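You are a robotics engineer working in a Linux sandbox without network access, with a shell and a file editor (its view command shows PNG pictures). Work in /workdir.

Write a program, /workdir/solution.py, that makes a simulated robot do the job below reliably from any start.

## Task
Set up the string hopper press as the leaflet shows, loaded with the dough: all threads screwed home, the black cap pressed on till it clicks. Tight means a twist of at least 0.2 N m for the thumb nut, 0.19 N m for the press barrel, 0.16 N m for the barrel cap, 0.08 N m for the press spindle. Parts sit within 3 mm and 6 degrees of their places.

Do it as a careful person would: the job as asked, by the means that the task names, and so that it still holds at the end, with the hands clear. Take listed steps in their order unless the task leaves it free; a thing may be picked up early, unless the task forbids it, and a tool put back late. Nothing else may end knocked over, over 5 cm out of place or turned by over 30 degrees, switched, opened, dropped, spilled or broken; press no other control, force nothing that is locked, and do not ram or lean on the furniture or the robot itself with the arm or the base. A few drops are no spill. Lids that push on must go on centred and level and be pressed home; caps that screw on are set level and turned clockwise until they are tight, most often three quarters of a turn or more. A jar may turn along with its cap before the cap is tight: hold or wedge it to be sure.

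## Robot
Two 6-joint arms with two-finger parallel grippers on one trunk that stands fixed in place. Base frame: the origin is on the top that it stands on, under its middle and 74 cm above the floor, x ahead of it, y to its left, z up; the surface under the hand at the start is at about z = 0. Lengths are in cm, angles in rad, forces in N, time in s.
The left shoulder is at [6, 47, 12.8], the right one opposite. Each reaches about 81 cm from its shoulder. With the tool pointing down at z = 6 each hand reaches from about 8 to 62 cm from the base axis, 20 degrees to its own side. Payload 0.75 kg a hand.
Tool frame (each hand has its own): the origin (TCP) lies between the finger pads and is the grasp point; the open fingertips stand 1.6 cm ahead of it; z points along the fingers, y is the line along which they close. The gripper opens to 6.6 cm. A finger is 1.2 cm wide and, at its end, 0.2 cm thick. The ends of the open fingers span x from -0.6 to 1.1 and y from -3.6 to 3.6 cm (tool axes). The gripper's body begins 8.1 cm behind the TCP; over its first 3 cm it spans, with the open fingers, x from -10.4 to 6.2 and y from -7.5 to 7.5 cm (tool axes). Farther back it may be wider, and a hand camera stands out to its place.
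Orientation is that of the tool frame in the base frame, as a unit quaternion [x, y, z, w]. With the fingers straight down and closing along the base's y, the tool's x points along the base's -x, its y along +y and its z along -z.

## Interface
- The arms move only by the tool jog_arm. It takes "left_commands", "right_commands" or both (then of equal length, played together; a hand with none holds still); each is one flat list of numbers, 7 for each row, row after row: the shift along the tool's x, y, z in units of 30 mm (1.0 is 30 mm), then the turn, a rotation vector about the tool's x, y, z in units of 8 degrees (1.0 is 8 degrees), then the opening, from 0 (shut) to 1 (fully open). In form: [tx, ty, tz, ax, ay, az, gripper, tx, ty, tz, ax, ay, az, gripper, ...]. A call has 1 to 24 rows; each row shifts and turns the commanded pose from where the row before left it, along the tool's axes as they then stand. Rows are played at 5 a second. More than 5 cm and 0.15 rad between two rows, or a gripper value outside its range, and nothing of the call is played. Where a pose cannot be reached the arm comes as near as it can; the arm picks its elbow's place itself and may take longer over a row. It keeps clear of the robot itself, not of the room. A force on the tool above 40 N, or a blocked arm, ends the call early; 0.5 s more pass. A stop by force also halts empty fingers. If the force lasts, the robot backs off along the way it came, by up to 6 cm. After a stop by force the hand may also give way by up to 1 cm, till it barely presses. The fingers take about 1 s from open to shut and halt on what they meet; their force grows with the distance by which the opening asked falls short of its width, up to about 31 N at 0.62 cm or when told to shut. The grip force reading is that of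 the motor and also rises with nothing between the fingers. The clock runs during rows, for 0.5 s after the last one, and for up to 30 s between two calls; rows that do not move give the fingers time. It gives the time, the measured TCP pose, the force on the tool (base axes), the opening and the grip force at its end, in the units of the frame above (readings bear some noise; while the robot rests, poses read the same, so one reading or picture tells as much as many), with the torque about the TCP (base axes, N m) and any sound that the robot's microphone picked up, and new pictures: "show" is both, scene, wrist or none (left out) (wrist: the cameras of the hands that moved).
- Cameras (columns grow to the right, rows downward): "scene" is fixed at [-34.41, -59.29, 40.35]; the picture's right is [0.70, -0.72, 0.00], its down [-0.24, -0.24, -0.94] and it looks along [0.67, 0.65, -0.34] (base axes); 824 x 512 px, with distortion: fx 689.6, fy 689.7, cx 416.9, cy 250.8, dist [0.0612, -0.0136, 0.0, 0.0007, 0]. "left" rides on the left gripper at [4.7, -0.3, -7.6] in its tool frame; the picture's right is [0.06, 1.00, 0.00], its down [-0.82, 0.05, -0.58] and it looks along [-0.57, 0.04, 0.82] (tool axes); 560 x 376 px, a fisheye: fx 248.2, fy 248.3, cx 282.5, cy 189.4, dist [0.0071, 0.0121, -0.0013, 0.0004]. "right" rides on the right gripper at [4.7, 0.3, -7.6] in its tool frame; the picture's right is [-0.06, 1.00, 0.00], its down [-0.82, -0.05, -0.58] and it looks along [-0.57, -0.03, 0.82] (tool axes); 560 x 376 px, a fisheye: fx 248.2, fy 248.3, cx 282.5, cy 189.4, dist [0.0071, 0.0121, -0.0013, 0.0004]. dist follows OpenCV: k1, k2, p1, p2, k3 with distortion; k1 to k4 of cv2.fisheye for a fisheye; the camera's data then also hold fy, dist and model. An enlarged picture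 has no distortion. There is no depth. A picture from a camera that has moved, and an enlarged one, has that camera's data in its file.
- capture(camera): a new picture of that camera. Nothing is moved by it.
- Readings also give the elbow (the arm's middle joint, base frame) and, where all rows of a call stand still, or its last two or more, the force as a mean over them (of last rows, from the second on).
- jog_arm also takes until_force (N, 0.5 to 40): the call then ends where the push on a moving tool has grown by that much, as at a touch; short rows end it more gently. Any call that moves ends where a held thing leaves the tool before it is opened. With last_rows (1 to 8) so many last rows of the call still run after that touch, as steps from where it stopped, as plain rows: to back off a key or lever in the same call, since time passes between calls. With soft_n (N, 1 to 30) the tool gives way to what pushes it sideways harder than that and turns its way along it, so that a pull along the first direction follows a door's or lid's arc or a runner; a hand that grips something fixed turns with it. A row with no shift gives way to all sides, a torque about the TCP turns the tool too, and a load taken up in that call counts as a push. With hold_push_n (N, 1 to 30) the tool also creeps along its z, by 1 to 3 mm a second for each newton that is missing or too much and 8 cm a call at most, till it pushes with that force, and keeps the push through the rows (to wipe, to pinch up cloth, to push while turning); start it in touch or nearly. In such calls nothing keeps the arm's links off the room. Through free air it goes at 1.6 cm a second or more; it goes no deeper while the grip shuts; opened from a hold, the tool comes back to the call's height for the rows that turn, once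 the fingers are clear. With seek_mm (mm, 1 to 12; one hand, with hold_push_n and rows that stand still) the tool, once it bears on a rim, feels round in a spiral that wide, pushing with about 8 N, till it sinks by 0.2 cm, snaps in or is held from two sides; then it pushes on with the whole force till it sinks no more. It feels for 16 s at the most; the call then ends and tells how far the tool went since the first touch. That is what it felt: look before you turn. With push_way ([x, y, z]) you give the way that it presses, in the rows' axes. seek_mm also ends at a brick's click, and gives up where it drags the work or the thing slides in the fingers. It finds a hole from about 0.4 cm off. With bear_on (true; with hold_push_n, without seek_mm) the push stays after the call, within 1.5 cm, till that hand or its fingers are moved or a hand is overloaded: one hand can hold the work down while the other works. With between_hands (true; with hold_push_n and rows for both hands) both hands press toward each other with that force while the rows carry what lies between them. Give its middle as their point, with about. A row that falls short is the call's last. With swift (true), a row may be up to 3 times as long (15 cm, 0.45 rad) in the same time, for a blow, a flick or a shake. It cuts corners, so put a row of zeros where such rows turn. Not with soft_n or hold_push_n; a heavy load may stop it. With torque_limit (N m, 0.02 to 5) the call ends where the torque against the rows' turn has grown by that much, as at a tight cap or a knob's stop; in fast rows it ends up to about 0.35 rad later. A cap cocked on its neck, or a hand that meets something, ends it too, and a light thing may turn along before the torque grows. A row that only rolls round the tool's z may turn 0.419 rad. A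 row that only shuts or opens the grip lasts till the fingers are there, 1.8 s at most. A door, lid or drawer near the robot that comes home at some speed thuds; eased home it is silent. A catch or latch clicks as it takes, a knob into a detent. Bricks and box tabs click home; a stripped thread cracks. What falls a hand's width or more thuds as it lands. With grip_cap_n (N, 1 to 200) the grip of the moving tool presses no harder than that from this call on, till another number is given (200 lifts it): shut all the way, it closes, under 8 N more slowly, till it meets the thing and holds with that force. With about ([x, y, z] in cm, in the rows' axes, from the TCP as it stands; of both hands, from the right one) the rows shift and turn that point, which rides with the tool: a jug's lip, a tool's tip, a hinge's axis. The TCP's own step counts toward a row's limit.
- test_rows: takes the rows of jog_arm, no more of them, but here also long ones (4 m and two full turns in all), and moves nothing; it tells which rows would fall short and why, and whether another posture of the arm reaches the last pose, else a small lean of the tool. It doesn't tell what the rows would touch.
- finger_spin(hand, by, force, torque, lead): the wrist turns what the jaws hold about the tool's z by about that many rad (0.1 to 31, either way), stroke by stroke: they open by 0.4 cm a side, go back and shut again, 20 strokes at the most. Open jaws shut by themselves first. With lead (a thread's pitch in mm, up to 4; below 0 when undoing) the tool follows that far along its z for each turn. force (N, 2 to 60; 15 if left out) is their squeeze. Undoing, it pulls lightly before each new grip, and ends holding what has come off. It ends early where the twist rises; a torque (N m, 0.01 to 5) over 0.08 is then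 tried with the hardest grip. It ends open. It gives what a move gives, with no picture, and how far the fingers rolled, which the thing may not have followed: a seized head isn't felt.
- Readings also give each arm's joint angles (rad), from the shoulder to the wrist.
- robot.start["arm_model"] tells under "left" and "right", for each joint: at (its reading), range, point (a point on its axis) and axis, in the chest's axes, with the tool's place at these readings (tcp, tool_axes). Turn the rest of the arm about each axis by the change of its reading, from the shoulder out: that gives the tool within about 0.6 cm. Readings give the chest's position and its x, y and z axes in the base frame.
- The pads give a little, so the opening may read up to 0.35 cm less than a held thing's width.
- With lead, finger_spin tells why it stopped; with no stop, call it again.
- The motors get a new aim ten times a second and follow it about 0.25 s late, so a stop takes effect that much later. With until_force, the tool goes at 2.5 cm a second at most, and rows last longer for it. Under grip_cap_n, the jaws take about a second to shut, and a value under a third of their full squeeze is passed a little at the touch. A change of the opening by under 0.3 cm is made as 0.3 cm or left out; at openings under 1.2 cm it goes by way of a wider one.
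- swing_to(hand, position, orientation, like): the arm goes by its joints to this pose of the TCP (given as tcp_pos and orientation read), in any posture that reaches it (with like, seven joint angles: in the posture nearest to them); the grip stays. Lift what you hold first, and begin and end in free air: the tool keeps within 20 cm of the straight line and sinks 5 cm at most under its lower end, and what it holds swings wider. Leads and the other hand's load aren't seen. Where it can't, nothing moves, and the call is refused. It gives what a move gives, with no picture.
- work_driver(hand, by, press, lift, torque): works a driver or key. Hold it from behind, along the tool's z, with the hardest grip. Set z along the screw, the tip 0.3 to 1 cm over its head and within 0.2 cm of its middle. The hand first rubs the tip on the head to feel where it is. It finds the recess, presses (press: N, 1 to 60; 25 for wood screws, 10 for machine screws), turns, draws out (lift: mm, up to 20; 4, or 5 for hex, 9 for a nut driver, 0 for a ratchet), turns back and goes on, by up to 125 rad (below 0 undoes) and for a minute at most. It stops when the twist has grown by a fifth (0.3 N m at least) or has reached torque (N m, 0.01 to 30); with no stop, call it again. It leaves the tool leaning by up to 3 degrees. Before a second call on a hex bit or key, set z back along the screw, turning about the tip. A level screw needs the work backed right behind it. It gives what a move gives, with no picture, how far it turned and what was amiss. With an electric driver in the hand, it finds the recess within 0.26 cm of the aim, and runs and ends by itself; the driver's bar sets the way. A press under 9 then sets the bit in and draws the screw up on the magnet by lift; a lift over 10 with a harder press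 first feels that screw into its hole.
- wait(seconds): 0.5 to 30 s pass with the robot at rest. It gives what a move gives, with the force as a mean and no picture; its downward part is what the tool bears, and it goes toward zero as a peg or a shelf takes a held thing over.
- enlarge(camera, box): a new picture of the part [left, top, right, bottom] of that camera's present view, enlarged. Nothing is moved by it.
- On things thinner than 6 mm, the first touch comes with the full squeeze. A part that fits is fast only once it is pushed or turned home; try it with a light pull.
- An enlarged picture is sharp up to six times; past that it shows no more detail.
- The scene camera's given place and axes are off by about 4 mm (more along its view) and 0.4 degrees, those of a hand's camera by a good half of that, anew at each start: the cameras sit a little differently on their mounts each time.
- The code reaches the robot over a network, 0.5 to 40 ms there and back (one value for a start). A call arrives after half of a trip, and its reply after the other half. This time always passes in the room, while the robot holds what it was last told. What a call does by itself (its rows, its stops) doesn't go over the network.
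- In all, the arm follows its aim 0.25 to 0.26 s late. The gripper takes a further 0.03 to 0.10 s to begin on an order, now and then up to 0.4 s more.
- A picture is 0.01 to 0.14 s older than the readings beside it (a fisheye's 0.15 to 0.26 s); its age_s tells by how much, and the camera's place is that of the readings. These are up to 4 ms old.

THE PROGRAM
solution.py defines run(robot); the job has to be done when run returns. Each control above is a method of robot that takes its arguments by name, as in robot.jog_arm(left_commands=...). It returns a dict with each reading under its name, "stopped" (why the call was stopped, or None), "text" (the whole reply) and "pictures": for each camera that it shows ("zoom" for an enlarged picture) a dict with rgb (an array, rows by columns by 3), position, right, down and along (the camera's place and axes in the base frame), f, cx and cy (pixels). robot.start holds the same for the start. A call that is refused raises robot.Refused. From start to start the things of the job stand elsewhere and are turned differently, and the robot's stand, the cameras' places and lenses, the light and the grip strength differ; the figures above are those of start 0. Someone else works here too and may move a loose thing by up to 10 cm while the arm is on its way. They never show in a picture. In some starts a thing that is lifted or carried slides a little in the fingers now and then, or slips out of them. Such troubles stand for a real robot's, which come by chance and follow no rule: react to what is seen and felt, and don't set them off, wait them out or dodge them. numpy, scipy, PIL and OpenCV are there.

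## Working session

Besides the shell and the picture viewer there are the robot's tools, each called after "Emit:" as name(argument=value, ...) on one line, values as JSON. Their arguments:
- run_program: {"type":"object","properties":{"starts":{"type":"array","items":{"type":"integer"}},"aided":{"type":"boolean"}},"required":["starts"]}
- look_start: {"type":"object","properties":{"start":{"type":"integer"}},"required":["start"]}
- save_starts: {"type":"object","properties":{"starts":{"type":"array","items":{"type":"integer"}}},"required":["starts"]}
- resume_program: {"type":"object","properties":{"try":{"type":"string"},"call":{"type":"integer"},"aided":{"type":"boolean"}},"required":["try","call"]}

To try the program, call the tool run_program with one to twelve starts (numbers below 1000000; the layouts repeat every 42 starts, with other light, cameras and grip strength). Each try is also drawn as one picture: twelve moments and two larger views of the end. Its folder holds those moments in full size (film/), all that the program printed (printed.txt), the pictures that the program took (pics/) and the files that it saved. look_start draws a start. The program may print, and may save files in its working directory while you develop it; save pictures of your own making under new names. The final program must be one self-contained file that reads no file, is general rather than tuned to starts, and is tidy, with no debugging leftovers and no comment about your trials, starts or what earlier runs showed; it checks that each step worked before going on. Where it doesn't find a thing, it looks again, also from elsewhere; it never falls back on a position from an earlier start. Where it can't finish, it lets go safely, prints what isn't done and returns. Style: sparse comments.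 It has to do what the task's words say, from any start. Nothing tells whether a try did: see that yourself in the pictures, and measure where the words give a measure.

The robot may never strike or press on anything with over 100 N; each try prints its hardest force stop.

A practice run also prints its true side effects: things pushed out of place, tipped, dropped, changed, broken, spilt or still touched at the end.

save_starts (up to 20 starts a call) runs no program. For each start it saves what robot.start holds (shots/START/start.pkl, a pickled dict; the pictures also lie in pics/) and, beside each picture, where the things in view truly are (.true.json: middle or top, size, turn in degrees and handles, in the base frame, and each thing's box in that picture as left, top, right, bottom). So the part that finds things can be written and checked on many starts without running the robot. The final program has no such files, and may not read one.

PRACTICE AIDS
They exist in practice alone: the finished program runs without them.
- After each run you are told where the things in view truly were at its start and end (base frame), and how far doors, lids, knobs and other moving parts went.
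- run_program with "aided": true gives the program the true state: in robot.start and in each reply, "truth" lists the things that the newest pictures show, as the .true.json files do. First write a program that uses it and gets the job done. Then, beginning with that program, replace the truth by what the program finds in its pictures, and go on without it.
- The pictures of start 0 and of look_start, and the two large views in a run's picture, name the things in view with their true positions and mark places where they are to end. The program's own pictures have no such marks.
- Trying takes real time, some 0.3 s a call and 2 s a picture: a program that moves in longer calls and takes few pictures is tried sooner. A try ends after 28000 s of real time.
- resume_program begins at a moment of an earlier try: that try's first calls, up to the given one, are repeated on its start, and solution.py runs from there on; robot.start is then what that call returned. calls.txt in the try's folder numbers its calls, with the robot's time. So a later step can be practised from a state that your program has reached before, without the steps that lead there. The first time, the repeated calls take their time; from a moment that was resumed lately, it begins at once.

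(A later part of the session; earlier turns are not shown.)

```bash
cd /workdir && cat src/f_room.py
```

```text
# ---------------------------------------------------------------- keeping clear

def finger_balls():
    balls, back = [], 0.12
    while back < 9:
        r = min(0.12 + 0.19 * back, 1.25)
        low, high = max(min(-0.6, -0.36 * back), -2.9) + 0.8 * r, min(1.0 + 0.32 * back, 3.4) - 0.8 * r
        for x in np.linspace(low, high, 2 + int((high - low) / max(0.35, 1.3 * r))):
            balls.append((x, r + min(0.1 * back, 0.7), 1.6 - back, r))
        back += max(0.3, 1.1 * r)
    return np.array(balls)


FINGER = finger_balls()
HAND_BALLS = np.array([(x, y, -10.0, 2.0) for x in (-1.2, 1.2) for y in (-6, -3, 0, 3, 6)]
                      + [(5.2, 0, -8.0, 1.4), (-5.0, 0, -13.5, 2.2), (0, 0, -13.5, 3.0), (0, 0, -17, 3.2), (0, 0, -20.5, 3.6)]
                      + [(x, y, z, 2.0) for x, z in ((-9.6, -11.8), (-7.6, -13)) for y in (-1, 1)])


def hand_balls(gap):
    fingers = FINGER + (0, gap / 2, 0, 0)
    return np.r_[fingers, fingers * (1, -1, 1, 1), HAND_BALLS]


def surface_balls(shape, spacing=0.8):
    """Points spread over a shape, as balls of no size."""
    points = np.concatenate([shape.edges(shape.middle + 40 * unit(way), spacing)[0]
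                             for way in ((1, 0.1, 0.5), (-1, 0.1, -0.5), (0.1, 1, -0.5), (0.1, -1, 0.5))])
    points = points[np.unique(np.round(points / spacing * 1.5), axis=0, return_index=True)[1]]
    return np.c_[points, np.zeros(len(points))]


BOARDS = [Block((20.5, 20, 0), (50.5, 48, 0.9)), Block((20.5, -35, 0), (50.5, -8, 0.9))]
RESTS = [Shape(*[Block((42.7, y - 0.4, 0.9), (49.3, y + 0.4, 1.9)) for y in (32.6, 42.6)]),
         Shape(Block((43.3, -32.35, 0.9), (47.4, -28.25, 3.3)))]
WALLS = Shape(Block((-60, 67.9, 0), (90, 90, 99)), Block((72, -90, 0), (90, 90, 99)),
              (Block((0, -22.3, 0), (12, 22.3, 29)), shift(53.8, 6.4) @ spin(35 * DEG, Y)))
POLE = Shape(Lathe([(0, 0), (5.6, 0), (5.6, 5), (4.2, 5), (4.2, 11), (0, 11)]),
             (Lathe([(0, 0), (2.6, 0), (2.6, 70), (0, 70)]), shift(z=9) @ spin(-15 * DEG, Y)))
ARM_FOOT = Shape(Lathe([(0, 0), (7.3, 0), (7.3, 8.3), (6.2, 9), (6.2, 15), (0, 17)]), Block((-20, -5, 0), (0, 5, 6)),
                 *[(Block((-10.3, -4.3, 0), (10.3, 4.3, 1.05)), spin(k * np.pi / 4)) for k in range(4)])


class Thing:
    """A part: loose at `pose`, in a hand at `in_hand`, or on the base at `seat`."""

    def __init__(self, name, kind):
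        self.name, self.kind, self.shape, self.grip = name, kind, SHAPES[kind], GRIPS[kind]
        self.pose = self.in_hand = self.seat = self.leads = None
        self.handled = self.fallen = self.shifted = self.tight = self.done = False
        self.searches = self.misses = self.slides = self.rejections = self.leeway = self.turns = 0
        self.last = np.array([30.0, 0, 0])

    def proof(self, sure=False):
        """The score that a fit must reach; less once a search has borne the place out."""
        faint = self.kind in ("nut", "spindle")
        return (0.33 if faint else 0.5) if sure else max((0.28 if faint else 0.38) - 0.06 * self.searches, 0.2)

    def lose(self, place=None):
        self.last = place if place is not None else self.last if self.pose is None else self.middle()
        self.pose = self.seat = None

    def solid(self):
        return self.shape.placed(self.pose)

    def middle(self):
        return carry(self.pose, self.shape.middle)


class Room:
    """All that the arms must keep clear of."""

    def __init__(self, arms):
        self.arms, self.things, self.anchor, self.base = arms, {}, shift(-5, -10), None
        self.boards = [self.anchor] * 2
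        self.unseen = [Block((0, -60, 0), (58, 60, 10))]
        self.trunk = POLE + Shape(*[piece for arm in arms
                                    for piece in ARM_FOOT.placed(frame(p=arm.shoulder * (1, 1, 0))).pieces])

    def set_base(self, pose):
        self.base = pose
        for thing in self.things.values():
            if thing.seat is not None:
                thing.pose = pose @ thing.seat

    def handled(self, kind):
        """Whether a loose part of this kind has been in a hand, and so may lie in any way."""
        return any(thing.handled and thing.kind == kind and thing.seat is None for thing in self.things.values())

    def assembly(self, skip=()):
        """The parts that sit on the base, and their shape together with the base's own fittings."""
        seated = [thing for thing in self.things.values() if thing.seat is not None and thing not in skip]
        return seated, Shape(*BASE.pieces, *[piece for thing in seated for piece in thing.shape.placed(thing.seat).pieces])

    def loose(self, skip=()):
        pieces = [piece for thing in self.things.values() if thing not in skip and thing.pose is not None
                  for piece in thing.solid().pieces]
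        if self.base is not None and "base" not in skip:
            pieces += (BASE + PLATE_SOLID).placed(self.base).pieces
        return pieces

    def fixed(self):
        return self.trunk.pieces + WALLS.placed(self.anchor).pieces

    def rests(self):
        return [piece for rest, M in zip(RESTS, self.boards) for piece in rest.placed(M).pieces]

    def solids(self, skip=()):
        return Shape(*self.fixed(), *zip(BOARDS, self.boards), *self.rests(), *self.loose(skip), *self.unseen)

    def link_balls(self, arm, q):
        _, elbow, wrist = arm.bare(arm.true_joints(q))
        balls = [(arm.shoulder + s * (elbow - arm.shoulder), 5.0) for s in (0.5, 0.67, 0.84, 1)]
        balls += [(elbow + s * (wrist - elbow), 3.8) for s in (0.17, 0.34, 0.5, 0.67, 0.84)]
        return np.stack([np.c_[centre, np.full(len(q), r)] for centre, r in balls], 1)

    def clearance(self, arm, q, balls, solids, most=2.5, links=True):
        """How far the hand (and the arm) stays from everything, for each set of joints."""
        q = np.atleast_2d(q)
        M = arm.tool(q)
        placed = np.einsum("nij,bj->nbi", M[:, :3, :3], balls[:, :3]) + M[:, None, :3, 3]
        placed = np.concatenate([placed, np.broadcast_to(balls[:, 3:], placed.shape[:2] + (1,))], 2)
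        if links:
            placed = np.concatenate([placed, self.link_balls(arm, q)], 1)
        flat = placed.reshape(-1, 4)
        room = np.minimum(solids.distance(flat[:, :3], flat[:, 3] + most), flat[:, 2]) - flat[:, 3]
        room = room.reshape(len(q), -1).min(1)
        if links:
            upper = unit(arm.bare(q)[1] - arm.shoulder)[:, None]
            own = placed[:, np.flatnonzero(balls[:, 3] > 1.2)]
            room = np.minimum(room, (norm(cross(own[..., :3] - arm.shoulder, upper), axis=2) - own[..., 3] - 4.0
                                     + 99 * (((own[..., :3] - arm.shoulder) * upper).sum(2) < 0)).min(1))
        for other in self.arms:
            if other is not arm and links:
                M = other.tool()
                theirs = np.r_[self.link_balls(other, other.q[None])[0],
                               [(*carry(M, (x, 0, z)), r) for x, z, r in ((0, -3, 6), (-2, -11, 10), (0, -19, 4))]]
                big = placed[:, placed[0, :, 3] > 1.2][:, :, None]
                room = np.minimum(room, (norm(big[..., :3] - theirs[:, :3], axis=3) - big[..., 3] - theirs[:, 3]).min((1, 2)))
        return room

    def allowed(self, arm, path, stray=0.0):
        """The robot keeps wide of its own body, so near it the robot is asked."""
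        path = np.atleast_2d(path)
        points = np.concatenate([carry(M, np.r_[HAND_BALLS[:, :3], [Z]]) for M in arm.tool(path)])
        near = np.flatnonzero(self.trunk.distance(points, 7.5).reshape(len(path), -1).min(1) < 7.5)
        return not len(near) or arm.permits(path[near[::-1 - len(near) // 14][::-1]], stray)

    def body(self, arm, gap=None):
        balls = hand_balls(arm.gap if gap is None else gap)
        if arm.load:
            own = surface_balls(arm.load.shape)
            balls = np.r_[balls, np.c_[carry(arm.load.in_hand, own[:, :3]), own[:, 3]]]
        return balls

    def route(self, arm, goal, margin):
        """Joint waypoints to a goal that keep a margin from everything."""
        balls, solids = self.body(arm), self.solids()
        ends = np.array([arm.q, goal])
        tight = np.minimum(self.clearance(arm, ends, balls, solids), margin) - 0.15

        def span(a, b):
            return norm((a - b) * LEVERS, axis=-1)

        def free(a, b):
            q = np.linspace(a, b, 2 + int(span(a, b) / 1.5))
            need = np.minimum(margin, np.minimum(*[t + 0.055 * margin ** 2 * span(q, end) for t, end in zip(tight, ends)]))
            return (all((self.clearance(arm, q[k::3], balls, solids) >= need[k::3]).all() for k in range(min(3, len(q))))
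                    and self.allowed(arm, q[1:]))

        def raised(q):
            M = arm.tool(q)
            lifts = [moved(M, height * way) for height in (3, 6, 10, 15, 21) for way in (Z, -M[:3, 2])]
            solved, reached = arm.solve(lifts)
            bent = [q - np.array([0, a, b, 0, c, 0]) for a, b, c in
                    ((0.12, 0, 0), (0.3, 0, 0), (0.5, 0, 0), (0.3, -0.3, 0), (0.5, -0.4, 0), (0, 0.3, -0.3), (0, 0.6, -0.6))]
            return [q] + [w for w in [*solved[reached], *bent] if (w > LOWEST).all() and (w < HIGHEST).all()]

        if free(arm.q, goal):
            return [goal]
        outs, ins, known = raised(arm.q), raised(goal), {}
        middle = np.array([0, 0.05, 1.35, 0, 1.74, 0]) + (arm.q + goal) / 2 * (1, 0, 0, 0, 0, 1)
        ways = [[a, b] for a in outs for b in ins] + [[a, middle, b] for a in outs for b in ins]
        for way in sorted(ways, key=lambda w: sum(map(span, [arm.q] + w, w + [goal]))):
            legs = list(zip([arm.q] + way, way + [goal]))
            for a, b in [legs[0], legs[-1]] + legs[1:-1]:
                key = a.tobytes() + b.tobytes()
                if key not in known:
                    known[key] = free(a, b)
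                if not known[key]:
                    break
            else:
                return way + [goal]
        return None

    def travel(self, arm, goal, speed=3.0):
        arm.sync()
        for margin in (2.2, 1.5, 0.7)[not arm.load:] if goal is not None else ():
            path = self.route(arm, goal, margin)
            if path:
                return arm.follow(path, speed)
        raise Trouble("no free way for the arm")

    def withdraw(self, arm):
        """Backs straight out of a tight place: up with a load, else along the fingers."""
        straight, out = Z if arm.load else -arm.tool()[:3, 2], heading(arm.q[0])
        for way in (straight, unit(straight + 0.5 * out), unit(Z + out)):
            poses = np.array([moved(arm.tool(), way * distance) for distance in range(11)])
            q, reached = arm.solve(poses)
            space = np.where(reached, np.minimum(self.clearance(arm, q, self.body(arm), self.solids()), 1.5), -9)
            if space.argmax() == 0 or self.allowed(arm, q[1:space.argmax() + 1]):
                break
        if space.argmax() > 0:
            arm.line(poses[space.argmax()], 0.7)

    def make_way(self, worker):
        """Parks the other arms, high over their own sides."""
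        for arm in self.arms:
            q = arm.solve(frame(downward(np.pi), (40, arm.side * 40, 27)))[0]
            if arm is not worker and abs(arm.q - q).max() > 0.1:
                self.travel(arm, q)


def strain(q):
    """A cost that grows toward the limits of the joints and for a stretched or folded arm."""
    room = np.minimum(q - LOWEST, HIGHEST - q)
    return (np.maximum(1 - room / (0.2, 0.2, 0.55, 0.5, 0.25, 0.25), 0) ** 2).sum(-1) * 3 + 0.3 * q[..., 3] ** 2


def downward(roll, lean=0.0, toward=0.0):
    """Tool axes: the camera on the side `roll`, the fingers leaning out toward `toward`."""
    return turn(cross(heading(toward), Z) * lean) @ np.array([heading(roll), cross(-Z, heading(roll)), -Z]).T


def vantage(room, arm, target, at=(1.0, 0, 9.0), leans=(0, 20, 40), liking=None, margin=2.0):
    """Joints that bring a point to the place `at` of the tool frame."""
    out = np.arctan2(*(target - arm.shoulder)[1::-1])
    axes = np.array([downward(roll, lean * DEG, toward) for roll in np.arange(16) * np.pi / 8 for lean in leans
                     for toward in (out + np.arange(8) * np.pi / 4 if lean else [0])])
    M = np.array([frame(R, target - R @ at) for R in axes])
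    q, reached = arm.solve(M)
    cost = strain(q) + 2 * np.arccos(np.clip(-axes[:, 2, 2], -1, 1)) + norm((q - arm.q) * LEVERS, axis=1) / 60
    cost = cost + (liking(M) if liking else 0)
    order = [k for k in np.argsort(cost) if reached[k]]
    balls, solids = room.body(arm), room.solids()
    for first in range(0, len(order), 16):
        some = q[order[first:first + 16]]
        for joints in some[room.clearance(arm, some, balls, solids, margin + 0.1) >= margin]:
            if room.allowed(arm, joints, 1.0):
                return joints
    return None
```

```bash
cd /workdir && cat src/g_sight.py src/g_spot.py
```

```text
# ---------------------------------------------------------------- looking at things

def around(point, radius):
    return point + radius * np.r_[np.eye(3), -np.eye(3)]


def tilt(pose):
    return angle_between(pose[:3, 2], Z)


def righted(pose, about=(0, 0, 0)):
    """The same pose with its axis straight up."""
    R = swing(pose[:3, 2], Z) @ pose[:3, :3]
    return frame(R, carry(pose, about) - R @ about)


def unspun(pose, like):
    """The turn about its own axis that makes a pose most like another."""
    R = pose[:3, :3].T @ like[:3, :3]
    return spin(np.arctan2(R[1, 0] - R[0, 1], R[0, 0] + R[1, 1]))


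def spins(kind, pose):
    """The pose in all turns about its axis that look different."""
    period = 2 * np.pi / FOLDS.get(kind, 1)
    return [pose @ spin(wrap(a, period)) for a in (np.arange(0, period, 0.2) if kind in FOLDS and kind != "bridge" else [0])]


HUES = {**dict.fromkeys(SHAPES, "brass"), **dict.fromkeys(("steel disc", "saucer", "dough", "black cap"), "plain"), "wheel": "red"}


def hues(view, pixels):
    """Which of some pixels have each of the kit's hues."""
    r, g, b = (channel[pixels[:, 1], pixels[:, 0]] for channel in view.light(0.8))
    return {"brass": (g - b > 0.5) & (r - g < 0.6), "red": r - g > 0.6, "plain": (r - g < 0.25) & (g - b < 0.25), "glare": g > 5.4}


def silhouette(view, shape, pose, others=None):
    """Pixels spread over the image of a shape."""
    corners, eye = view.project(carry(pose, shape.corners)), view.pose[:3, 3]
    grid = np.stack(np.meshgrid(*np.linspace(corners.min(0), corners.max(0), 28).T), -1).reshape(-1, 2)
    grid = grid[view.shows(grid)].round().astype(int)
    rays = view.rays_out(grid)
    depth = shape.first_hit(carry(inverse(pose), eye), rays @ pose[:3, :3])
    return grid[depth < (others.first_hit(eye, rays) if others else np.inf)]


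def tinted(fit, views, kind, others=None):
    """Lowers the score of a fit whose surface has not the hue of the part."""
    votes = [np.ones(10)]
    for view in views:
        seen = hues(view, silhouette(view, SHAPES[kind], fit.pose, others))
        votes.append((1.0 * seen[HUES[kind]] - seen["plain" if HUES[kind] == "brass" else "brass"])[~seen["glare"]])
    return Fit(fit.pose, fit.score * np.clip(0.35 + 1.6 * np.concatenate(votes).mean(), 0, 1), fit.count, stray=fit.stray)


class Eyes:
    def __init__(self, room):
        self.room, self.sightings, self.base_lost = room, Sightings(room.arms), False

    def cover(self, skip=()):
        """Whatever may hide something else from view."""
        pieces = self.room.loose(skip)
        for arm in self.room.arms:
            if arm.load and arm.load not in skip:
                pieces += arm.load.shape.placed(arm.tool() @ arm.load.in_hand).pieces
        return Shape(*pieces) if pieces else None

    def close_up(self, arm, shape, pose, margin=1.2):
        return arm.picture(around(carry(pose, shape.middle), max(4.0, 0.9 * shape.radius + margin)))

    def station(self, arm, place=0.5, skip=()):
        """Finds the base, with all that sits on it, in a new wide picture."""
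        room, view = self.room, arm.picture()
        seated, shape = room.assembly(skip)
        level = righted(room.base)
        level[2, 3] = 0
        fit = match([view], shape, [level], (place, place, 0.3), (0.01, 0.01, 0.02 + 0.03 * place), self.cover(["base"] + seated))
        note("station", arm, fit, room.base)
        self.base_lost = fit.score < 0.27 or fit.count < 40
        if self.base_lost:
            raise Trouble("the base is not where it was")
        room.set_base(fit.pose)

    def loose_thing(self, arm, thing):
        """Measures a thing from where the hand is."""
        view, others = self.close_up(arm, thing.shape, thing.pose), self.cover([thing])
        fit = match([view], thing.shape, [thing.pose], 0.6, (0.05, 0.05, 0.1), others)
        fit = polish([view], thing.shape, fit, thing.pose, 0.5, (0.1, 0.1, 1.0), others)
        if tilt(fit.pose) < 4 * DEG:
            level = righted(fit.pose, thing.shape.middle)
            fit = refine([view], thing.shape, level, belief(level, 0.6, (0.005, 0.005, 0.1)), 3.0, others)
        fit = tinted(fit, [view], thing.kind, others)
        note(thing.name, arm, fit, thing.pose, view, thing.shape)
        if fit.score < thing.proof():
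            raise Trouble(f"the {thing.name} is not where it was")
        thing.pose = fit.pose

    def closely(self, view, shape, point, others, twist=0.006):
        """Fits a shape given in the base's axes near one of its points; the fit's pose is that of the base."""
        pivot = frame(p=point)
        shape, guess = shape.placed(inverse(pivot)), self.room.base @ pivot
        fit = match([view], shape, [guess], (0.15, 0.15, 0.08), (0.003, 0.003, twist), others)
        if fit.score < 0.3:
            fit = max(fit, match([view], shape, [guess], (0.4, 0.4, 0.1), (0.003, 0.003, twist), others), key=Fit.merit)
        note("mate", view.arm, fit, guess, view, shape, others)
        fit.pose = fit.pose @ inverse(pivot)
        return fit

    def mate(self, arm, thing, mouth, radius):
        """Measures closely what a part is to go onto; returns where the base would be by that."""
        view = arm.picture(around(carry(self.room.base, mouth), radius))
        fit = self.closely(view, thing.shape.placed(thing.seat) if thing else BASE, mouth, self.cover([thing or "base"]),
                           0.1 if thing and thing.kind == "spindle" else 0.006)
        if fit.score < 0.25:
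            self.base_lost = True
            raise Trouble("the place for the part is not seen")
        return fit.pose

    def seat_of(self, arm, thing):
        """Fits a part that sits on the base, against all else in the same close-up; the pose is in the base's axes."""
        room = self.room
        self.station(arm, skip=[thing])
        view, (seated, rest) = self.close_up(arm, thing.shape, thing.pose, 1.8), room.assembly([thing])
        fit = self.closely(view, rest, carry(thing.seat, thing.shape.middle), self.cover(["base"] + seated))
        if fit.score > 0.3 and fit.count > 60:
            room.set_base(fit.pose)
        others = self.cover([thing])
        fit = match([view], thing.shape, spins(thing.kind, thing.pose), 0.2, (0.04, 0.04, 0.12), others)
        fit = tinted(polish([view], thing.shape, fit, thing.pose, 0.2, (0.06, 0.06, 1.0), others), [view], thing.kind, others)
        note("seat " + thing.name, arm, fit, thing.pose, view, thing.shape, others)
        fit.pose = inverse(room.base) @ fit.pose
        return fit

    def in_fingers(self, arm):
        """Fits the load as it was held, or as it may have slid or swung since; the pose is in the tool's axes."""
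        thing, tool = arm.load, arm.tool()
        shape, pivot = thing.shape, frame(p=carry(inverse(thing.in_hand), (0.3, 0, 1.0)))
        if thing.kind == "dough":
            way = unit(thing.in_hand[1, :3] * (1, 1, 0))
            shape = Shape(Squashed(shape.pieces[0][0], way, min(arm.gap / 3.3, 1)), colour="white")
        shape, guess = shape.placed(inverse(pivot)), tool @ thing.in_hand @ pivot
        view, others = self.close_up(arm, shape, guess), self.cover([thing]) if thing.kind == "saucer" else None
        swung = [turned(guess, tool[:3, 1] * a * DEG, (0, 0, 0)) for a in (0, 8, -8, 17, -17, 28, -28, 40, -40, 55, -55)]
        fits = [match([view], shape, [guess], (0.15, 0.06, 0.12), (0.02, 0.04, 0.08), others, tool[:3, :3]),
                match([view], shape, swung, (0.4, 0.12, 0.4), (0.05, 0.12, 0.12), others, tool[:3, :3])]
        for fit in fits:
            note("held " + thing.name, arm, fit, guess, view, shape)
            fit.pose = inverse(tool) @ fit.pose @ inverse(pivot)
        return fits[fits[1].score > fits[0].score + 0.06 + 0.2 * angle_between(fits[1].pose[:3, 2], thing.in_hand[:3, 2])]

    def held_thing(self, arm):
        """Measures how the load sits between the fingers."""
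        thing, fit = arm.load, self.in_fingers(arm)
        if fit.score < min(thing.proof() - 0.05, 0.25):
            thing.searches += 1
            raise Trouble(f"the {thing.name} is not seen in the hand")
        thing.in_hand = fit.pose

    def check_hold(self, arm):
        thing, fit = arm.load, self.in_fingers(arm)
        slip = difference(fit.pose, thing.in_hand)
        if fit.score > 0.27 and thing.slides < 3 and (norm(slip[:2]) > 0.25 or abs(slip[2]) > 0.45 or norm(slip[3:5]) > 5 * DEG):
            thing.slides += 1
            raise Trouble(f"the {thing.name} has slid in the fingers")

    def outlook(self, arm, pose, points):
        """A free pose near this one from which the camera sees most of these points."""
        room = self.room
        lens = arm.masked(arm.lens, arm.q, arm.gap)
        held = arm.load.shape.placed(inverse(arm.mount) @ arm.load.in_hand) if arm.load else None
        flat = unit(cross(pose[:3, 1], Z))
        flat, across = flat * np.sign(flat @ pose[:3, 0]), cross(Z, flat)
        shifts = np.array([up * Z - back * flat + side * across for up in (0, 2, 4) for back in (0, 2, 3.5, 5, 6.5)
                           for side in (0, -3, 3, -6, 6)])
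        poses = np.array([moved(pose, by) for by in shifts])
        q, reached = arm.solve(poses)
        worth = []
        for M in poses:
            local = carry(inverse(M @ arm.mount), points)
            seen = lens.shows(lens.pixels(local), 8)
            worth.append((seen & (held.first_hit(np.zeros(3), local) > 1) if held else seen).mean())
        order = [k for k in np.argsort(0.04 * norm(shifts, axis=1) + 0.03 * strain(q) - worth) if reached[k]]
        balls, solids = room.body(arm), room.solids()
        for k in order:
            if room.clearance(arm, q[k], balls, solids)[0] > 0.7:
                return q[k]
        raise Trouble("no free place to look from")


# ---------------------------------------------------------------- finding things

Patch = namedtuple("Patch", "wide pixels place colours whole")
WORK_AREA = Block((-3, -54, -9), (62, 65, 9))


def find_boards(views):
    """Where the two pale boards lie, to which the rest of the furniture belongs."""
    grid = np.mgrid[0:68:0.4, -60:68:0.4, 0.8:1].transpose(1, 2, 3, 0)[:, :, 0]
    slopes = np.zeros(grid.shape[:2] + (2,))
    for view in views:
        light, seen = view.sample(view.light(1.0)[1], grid)
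        light[~seen | (norm(grid - view.pose[:3, 3], axis=2) > 2.5 * view.pose[2, 3])] = np.nan
        slopes += np.nan_to_num(np.clip(np.dstack(np.gradient(light)), -0.25, 0.25))
    slopes = cv2.GaussianBlur(slopes, (0, 0), 1.0)
    shifts, best = np.mgrid[-35:25, -45:35].reshape(2, -1).T, (-np.inf, None)
    rims = [np.linspace(square(1), np.roll(square(1), -1, 0), 21, axis=1) * (b.high - b.low)[:2] / 2
            + (b.high + b.low)[:2] / 2 for b in BOARDS]
    points, inward = np.concatenate(rims).reshape(-1, 2), np.tile(np.repeat([(0, -1), (1, 0), (0, 1), (-1, 0)], 21, 0), (2, 1))
    for yaw in np.arange(-8, 8.1, 1) * DEG:
        R = about_z(yaw)[:2, :2]
        cells = np.round((points @ R.T - grid[0, 0, :2]) / 0.4).astype(int) + shifts[:, None]
        cells = np.clip(cells, 0, np.array(grid.shape[:2]) - 1)
        score = (slopes[cells[..., 0], cells[..., 1]] * (inward @ R.T)).sum((1, 2)) * (1 - abs(yaw))
        if score.max() > best[0]:
            best = score.max(), shift(*shifts[score.argmax()] * 0.4) @ spin(yaw)
    anchor, boards = best[1], Shape(*BOARDS, colour="white")
    return refine(views, boards, anchor, belief(anchor, (1, 1, 0.01), (1e-4, 1e-4, 0.03)), 6.0, finest=1.5).pose


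def fit_boards(room, views):
    """Measures each board by itself, in the views of the arm on its side."""
    for k, (arm, board) in enumerate(zip(room.arms, BOARDS)):
        middle = frame(p=(board.low + board.high) / 2)
        shape, guess = Shape((board, inverse(middle)), colour="white"), room.boards[k] @ middle
        prior = belief(guess, (1.5, 1.5, 0.05), (0.002, 0.002, 0.05))
        fit = max((refine([view for view in views if view.arm is arm], shape, guess, prior, slack, finest=1.5)
                   for slack in (7.0, 14.0, 24.0)), key=Fit.merit)
        note("board", arm, fit, guess)
        if fit.score > 0.45 and fit.count > 200:
            room.boards[k] = fit.pose @ inverse(middle)


def floor_height(room, points):
    """The height of the wood under some points, and which wood it is: table, board or base."""
    flat = np.reshape(points, (-1, 3)) * (1, 1, 0) + 0.45 * Z
    wood = 1 * (Shape(*zip(BOARDS, room.boards)).distance(flat) < 0)
    wood[PLATE_SOLID.distance(carry(inverse(room.base), flat)) < 0] = 2
    return np.array([0, 0.9, PLATE])[wood], wood


def strangeness(room, view, known):
    """How far each pixel's hue is from that of the woods round it; zero where nothing is sought."""
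    r, g, b = view.light(0.8)
    hue, pixels = cv2.merge([r - g, g - b]), np.indices(r.shape)[::-1].reshape(2, -1).T
    ground, eye = view.ground(pixels, 0.9), view.pose[:3, 3]
    sought = (view.free.ravel() > 0) & (norm(ground - eye, axis=1) < 2.0 * eye[2]) & view.shows(pixels, 0)
    view.inner = cv2.erode(np.uint8(sought.reshape(r.shape)), np.ones((9, 9), np.uint8)) > 0
    sought &= WORK_AREA.distance(carry(inverse(room.anchor), ground)) < 0
    sought[sought] = known.first_hit(eye, ground[sought] - eye) > 1.1
    sought = cv2.erode(sought.reshape(r.shape).astype(np.uint8), np.ones((5, 5), np.uint8)) > 0
    wood, far = floor_height(room, ground)[1].reshape(r.shape), np.full(r.shape, 9.0)
    for k in range(3):
        own = sought & (wood == k)
        if own.sum() > 300:
            woody = own & (hue[..., 0] > 0.06) & (hue[..., 0] < 0.65) & (hue[..., 1] < 0.8)
            usual = np.median(hue[woody if woody.any() else own], 0)
            for _ in range(3):
                weight = np.float32(own * np.exp(-(norm(hue - usual, axis=2) / 0.1) ** 2))[..., None]
                total = cv2.blur(cv2.blur(np.dstack([hue * weight, weight]), (41, 41)), (41, 41))
                usual = (total[..., :2] + 0.01 * usual) / (total[..., 2:] + 0.01)
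            near = cv2.dilate(np.uint8(wood == k), np.ones((25, 25), np.uint8)) > 0
            far = np.where(near, np.minimum(far, norm(hue - usual, axis=2) / (0.3 + norm(usual, axis=2))), far)
    return np.where(sought & (far < 9), far, 0)


def patches(room, view, known):
    """Patches of a wide view that are neither wood nor anything known."""
    strange, found = strangeness(room, view, known), []
    brush = cv2.getStructuringElement(cv2.MORPH_ELLIPSE, (int(0.3 * view.f[0] / view.pose[2, 3]) * 2 + 1,) * 2)
    mask = cv2.morphologyEx(np.uint8(strange > 0.2), cv2.MORPH_OPEN, np.ones((2, 2), np.uint8))
    view.strange = cv2.morphologyEx(cv2.morphologyEx(mask, cv2.MORPH_CLOSE, brush), cv2.MORPH_OPEN, brush)
    count, labels = cv2.connectedComponents(cv2.morphologyEx(view.strange, cv2.MORPH_CLOSE, brush))
    for k in range(1, count):
        own = labels == k
        pixels = np.argwhere(own)[:, ::-1]
< truncated lines 279-324 >
...le))[0]) > 0
    leaning = abs(np.subtract(LOOKS[kind].resting, slant)).min() > 3
    toppled = slant > 115 or slant > 60 and kind in ("piston", "cap", "steel disc", *NESTS)
    return leaning * (0.02 if ledge else 0.12) + toppled * (0.05 if room.handled(kind) else 0.15)


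def worth(fit):
    return (fit.score - 0.1) * (min(fit.count, 400) / 200) ** 0.3


def at_scale(view, point, scale):
    """The view made smaller, to no less than `scale` pixels a cm at a point."""
    return view.reduced(max(1, int(view.f[0] / norm(point - view.pose[:3, 3]) / scale)))


def proposals(room, views, kind, place, reach, accept=lambda R: True, others=None):
    """Fits of a kind of part in all its likely attitudes; `place` gives its middle for each of them."""
    shape, look, found = SHAPES[kind], LOOKS[kind], []
    resting = [slant for slant in look.resting if slant not in look.fallen]
    for tilts, give in ((resting, 0.01), (look.leaning + room.handled(kind) * look.fallen, 0.15)):
        guesses = [frame(R, place(R) - R @ shape.middle) for R in attitudes(kind, tilts) if accept(R)]
        for view in views if guesses else []:
            middle = carry(guesses[0], shape.middle)
            small = at_scale(view, middle, max(34 / shape.radius, 6))
            pixels = reach * small.f[0] / norm(middle - view.pose[:3, 3])
            for start, guess in search(small, shape, guesses, pixels, None, 2, 3, 4.0):
                found.append(refine([at_scale(v, middle, 20) for v in views], shape, start.pose,
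                                    belief(guess, (3, 3, 0.4), (give, give, 0.15), np.eye(3)), 4.0, others, guess, 4.0))
    return found


def covered(patch, shape, pose):
    """The share of a shape's image that is not wood, and the pixels of the patch that this image covers."""
    wide, inside = patch.wide, silhouette(patch.wide, shape, pose)
    rays = wide.rays_out(patch.pixels[::len(patch.pixels) // 300 + 1]) @ pose[:3, :3]
    hit = np.isfinite(shape.first_hit(carry(inverse(pose), wide.pose[:3, 3]), rays))
    return wide.strange[inside[:, 1], inside[:, 0]].sum() / (len(inside) + 1), hit


def candidates(room, patch, view, kinds):
    """The few parts and poses that look most like one patch."""
    floor, middle, found = floor_height(room, patch.place)[0][0], patch.pixels.mean(0), []
    spread = norm(patch.wide.ground(patch.pixels, 2.0) - patch.place, axis=1).max()
    for kind in kinds:
        shape, own = SHAPES[kind], []
        if patch.colours[HUES[kind]] >= LOOKS[kind].least:
            place = lambda R: patch.wide.ground(middle, floor + 0.1 + stature(kind, R))
            for fit in proposals(room, [view], kind, place, max(1.2, spread - 0.5 * shape.radius)):
                filled, claim = covered(patch, shape, fit.pose)
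                own.append((worth(fit) + 0.5 * (filled + claim.mean()) - oddness(room, kind, fit.pose), kind, fit.pose))
        found += sorted(own, key=lambda c: -c[0])[:2]
    return sorted(found, key=lambda c: -c[0])[:6]


def identify(room, looks, kinds):
    """Weighs each candidate against all close-ups of its place; returns the kinds and poses that explain them best."""
    weighed = []
    for value, kind, pose in [c for look in looks for c in candidates(room, *look, sorted(set(kinds)))]:
        shape, values, claims, poses = SHAPES[kind], [], {}, []
        middle = carry(pose, shape.middle)
        for k, (patch, view) in enumerate(looks if value > 0.7 else []):
            if norm(patch.place - middle) < 9 and view.shows(view.project(middle)) and covered(patch, shape, pose)[1].any():
                fit = refine([at_scale(view, middle, 20)], shape, pose, belief(pose, 0.25, 0.02), 7.0, spacing=4.0)
                filled, claims[k] = covered(patch, shape, fit.pose)
                values.append(worth(fit) + 0.5 * (filled + claims[k].mean()))
                poses.append(difference(fit.pose, pose))
        if values:
            value = (np.mean(values) + np.median(values)) / 2 - 0.08 / len(values) - oddness(room, kind, pose)
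            weighed.append((value, kind, stepped(pose, np.mean(poses, 0)), claims))
    wanted, taken, found = list(kinds), {}, []
    for value, kind, pose, claims in sorted(weighed, key=lambda c: -c[0]):
        shared = np.mean([(claim & taken.get(k, False)).sum() / (claim.sum() + 1) for k, claim in claims.items()])
        if kind in wanted and value > 0.95 and shared < 0.4:
            wanted.remove(kind)
            taken.update({k: claim | taken.get(k, False) for k, claim in claims.items()})
            found.append((kind, pose, value))
    return found


class Finder:
    STATIONS = [(17, 22), (37, 33), (22, -19), (39, -27), (36, 3), (14, 33), (30, -38), (30, 46), (46, -10), (15, -5)]

    def __init__(self, room, eyes):
        self.room, self.eyes, self.views = room, eyes, deque(maxlen=12)

    def rolled(self, arm, q, rolls):
        """Goes to the same place with the wrist rolled to each angle in turn, where there is room."""
        room = self.room
        for roll in rolls:
            joints = np.r_[q[:5], roll]
            if room.clearance(arm, joints, room.body(arm), room.solids())[0] > 1.2 and room.allowed(arm, joints, 1.0):
                room.travel(arm, joints)
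                arm.rest()
                yield roll

    def over(self, point, height):
        """The nearer free arm that can look down on a point, and its joints."""
        for arm in sorted(self.room.arms, key=lambda arm: norm(arm.shoulder - point)):
            if not arm.load:
                self.room.make_way(arm)
                arm.grip(WIDEST)
                q = vantage(self.room, arm, point, (0, 0, height), (0, 15, 30, 45))
                if q is not None:
                    return arm, q
        return None, None

    def find_base(self, near, yaws):
        """Looks round over a place, and over others beside it, for the base with all that sits on it."""
        shape, steps, views, fits = self.room.assembly()[1], np.linspace(-12, 12, 6), [], []
        guesses = [shift(near[0] + x, near[1] + y) @ spin(yaw) for x in steps for y in steps for yaw in yaws]
        for offset, enough in (((0, 0), 0.4), ((-7, 5), 0.35), ((6, -5), 0.3)):
            arm, q = self.over(np.r_[np.add(near[:2], offset), 0], max(24, shape.high[2] + 6))
            for _ in self.rolled(arm, q, np.array([2.1, 0, -2.1]) * np.sign(arm.q[5])) if arm else []:
                views.append(arm.picture())
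                fits.append(match(views[-1:], shape, guesses, 1.4, 0.1, keep=10))
                note("base", arm, fits[-1], guesses[0])
                if fits[-1].score > 0.6 and fits[-1].count > 200:
                    break
            best = max(fits, key=Fit.merit, default=Fit(None))
            if best.score > enough:
                self.room.set_base(best.pose)
                self.eyes.base_lost = False
                return views
        raise Trouble("the base is nowhere to be seen")

    def scan(self, place, height, looks):
        """Looks round from over a place and takes a close-up of each patch that is not known."""
        room, first = self.room, len(looks)
        arm, q = self.over(np.r_[place[:2], 0], height)
        barrel = room.things["barrel"].pose
        known = Shape(*room.fixed(), *[piece for piece in room.loose() if piece[0] is not PLATE_SOLID.pieces[0][0]],
                      *[(BORE, barrel)] * (barrel is not None))
        for _ in self.rolled(arm, q, np.array([2.1, 0, -2.1]) * np.sign(arm.q[5])) if arm else []:
            wide = arm.picture()
            self.views.append(wide)
            for patch in patches(room, wide, known):
                near = [k for k, (old, _) in enumerate(looks) if norm(old.place - patch.place) < 3]
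                poor = [k for k in near if not looks[k][0].whole]
                fresh = not near or patch.whole and len(near) - len(poor) < 3 and all(k in poor for k in near if k >= first)
                if fresh and norm(patch.place - wide.pose[:3, 3]) < 1.55 * wide.pose[2, 3]:
                    rim = wide.ground(cv2.convexHull(np.int32(patch.pixels))[:, 0], 2.0)
                    looks.append((patch, arm.picture(rim, 14)))

    def name(self, looks, things):
        whole = [look for look in looks if look[0].whole
                 or not any(other.whole and norm(other.place - look[0].place) < 4 for other, _ in looks)]
        found = identify(self.room, whole, [thing.kind for thing in things])
        note("found", self.room.arms[0], found, whole)
        for kind, pose, _ in found:
            next(thing for thing in things if thing.kind == kind and thing.pose is None).pose = pose
        return [look[0].place for look in whole
                if all(norm(carry(pose, SHAPES[kind].middle) - look[0].place) > SHAPES[kind].radius * 0.5 for kind, pose, _ in found)]

    def lost(self):
        return [thing for thing in self.room.things.values()
                if thing.pose is None and all(arm.load is not thing for arm in self.room.arms)]

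    def survey(self):
        """Finds all loose parts anew; where one is missing, looks again from elsewhere."""
        for thing in self.room.things.values():
            if thing.seat is None:
                thing.lose()
        stations = carry(self.room.anchor, np.c_[self.STATIONS, np.zeros(len(self.STATIONS))])
        for places, height in ((stations[:4], 26), (stations[4:7], 22), (stations[7:], 24)):
            looks = []
            for place in places if self.lost() else []:
                self.scan(place, height, looks)
            if height == 26:
                fit_boards(self.room, self.views)
            odd, looks = self.name(looks, self.lost()), []
            for k, place in enumerate(odd if self.lost() else []):
                if all(norm(place - other) > 12 for other in odd[:k]):
                    self.scan(place, 18, looks)
            self.name(looks, self.lost())
        self.room.make_way(None)

    def rummage(self, thing, centre):
        """Seeks a part by its edges alone, on and between the known things round a place; returns its likeliest poses."""
        room, kind, views, fits = self.room, thing.kind, [], []
        centre, near = np.r_[centre[:2], 2], norm(centre[:2] - room.base[:2, 3]) < 14
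        arm, q = self.over(centre, max(15, room.assembly()[1].high[2] + 3) if near else 15)
        for _ in self.rolled(arm, q, np.array([2.1, 0, -2.1]) * np.sign(arm.q[5])) if arm else []:
            if near and not views:
                self.eyes.station(arm)
            view = arm.picture(around(centre, 13))
            width = int(0.17 * view.f[0] / norm(centre - view.pose[:3, 3]) + 0.5)
            for pixel in outline(view, Shape(*room.loose()), np.eye(4), 2.0)[1]:
                cv2.circle(view.free, pixel.round().astype(int), width, 0, -1)
            views.append(view)
        solids, known, eye = room.solids(), Shape(*room.loose()), centre + 300 * Z
        rays = np.mgrid[-12:12.1, -12:12.1, :1].reshape(3, -1).T - eye[2] * Z
        tops = eye + rays * np.minimum(Shape(*zip(BOARDS, room.boards), *room.rests(), *known.pieces).first_hit(eye, rays), 1)[:, None]
        cells = np.unique(np.round((tops - centre) / (5, 5, 2.5)), axis=0, return_inverse=True)[1].ravel()
        for k in range(cells.max() + 1):
            top = tops[cells == k].mean(0)
            if norm((top - centre)[:2]) < 13:
                fits += [tinted(fit, views, kind, known) for fit in proposals(room, views, kind, lambda R: top + stature(kind, R) * Z, 3.0)]
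        poses, found = [], []
        for fit in sorted(fits, key=worth, reverse=True)[:60]:
            fit = refine(views, thing.shape, fit.pose, belief(fit.pose, 0.5, 0.1), 3.0, known, spacing=4.0)
            points = carry(fit.pose, OUTLINES[kind])
            if -0.45 < min(solids.distance(points).min(), points[:, 2].min()) < 0.7:
                found.append(tinted(fit, views, kind, known))
        for fit in sorted(found, key=worth, reverse=True):
            if fit.score > 0.25 and all(norm(carry(fit.pose - pose, thing.shape.middle)) > 1.5 for pose in poses):
                note("rummage " + thing.name, arm, fit, fit.pose, views[0], thing.shape, known, views)
                poses.append(fit.pose)
        return poses[:3]

    def leads(self, thing, last):
        """Tries one way after another to find a part; yields whenever it has a pose, telling whether that is a mere guess."""
        for offsets, height, centre in (([(-5, -3), (6, 4)], 20, last), ([(8, -9), (-6, 10)], 26, None), ([], 0, self.room.base[:3, 3])):
            looks = []
            for offset in offsets:
                self.scan(last[:2] + offset, height, looks)
            self.name(looks, [thing]) if offsets else self.survey()
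            yield False
            for thing.pose in self.rummage(thing, centre) if centre is not None and thing.handled else []:
                yield True

    def study(self, thing, sure=False):
        """Measures from two sides how a part lies; tells whether it is there."""
        if thing.pose is None:
            return False
        room, shape, middle, axis = self.room, thing.shape, thing.middle(), thing.pose[:3, 2]
        arm, q = self.over(middle, 4 + 1.3 * shape.radius)
        rolls = [q[5], wrap(q[5] + np.pi) * 0.93] if arm else []
        views = [self.eyes.close_up(arm, shape, thing.pose, 1.5) for _ in self.rolled(arm, q, rolls)]
        if views:
            small, others = [at_scale(view, middle, 20) for view in views], self.eyes.cover([thing])
            value = lambda fit: worth(fit) - oddness(room, thing.kind, fit.pose)
            fits = proposals(room, views, thing.kind, lambda R: middle, 1.2, lambda R: abs(R[:, 2] @ axis) > 0.6, others)
            fits = sorted(fits, key=value)[-2:] + [match(small, shape, [thing.pose], 0.5, 0.1, others)]
            fits = [polish(small, shape, fit, fit.pose, 0.5, (0.15, 0.15, 1.0), others) for fit in fits]
            fit = max((tinted(fit, small, thing.kind, others) for fit in fits), key=value)
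            if tilt(fit.pose) < 4 * DEG:
                fit.pose = righted(fit.pose, shape.middle)
            note("study " + thing.name, arm, fit, thing.pose, small[0], shape, others, views)
            if fit.score < thing.proof(sure):
                thing.pose, thing.searches = None, thing.searches + (not sure)
                return False
            thing.pose = fit.pose
        room.make_way(None)
        return True

    def locate(self, thing):
        """Makes sure of how a part lies, searching for it where it has gone."""
        thing.last = thing.last if thing.pose is None else thing.middle()
        if thing.misses < 2 and self.study(thing):
            return
        thing.pose, thing.misses = None, 0
        thing.leads = thing.leads or self.leads(thing, thing.last)
        if not any(self.study(thing, guessed) for guessed in thing.leads):
            thing.leads = None
            raise Trouble(f"the {thing.name} is nowhere to be seen")
```

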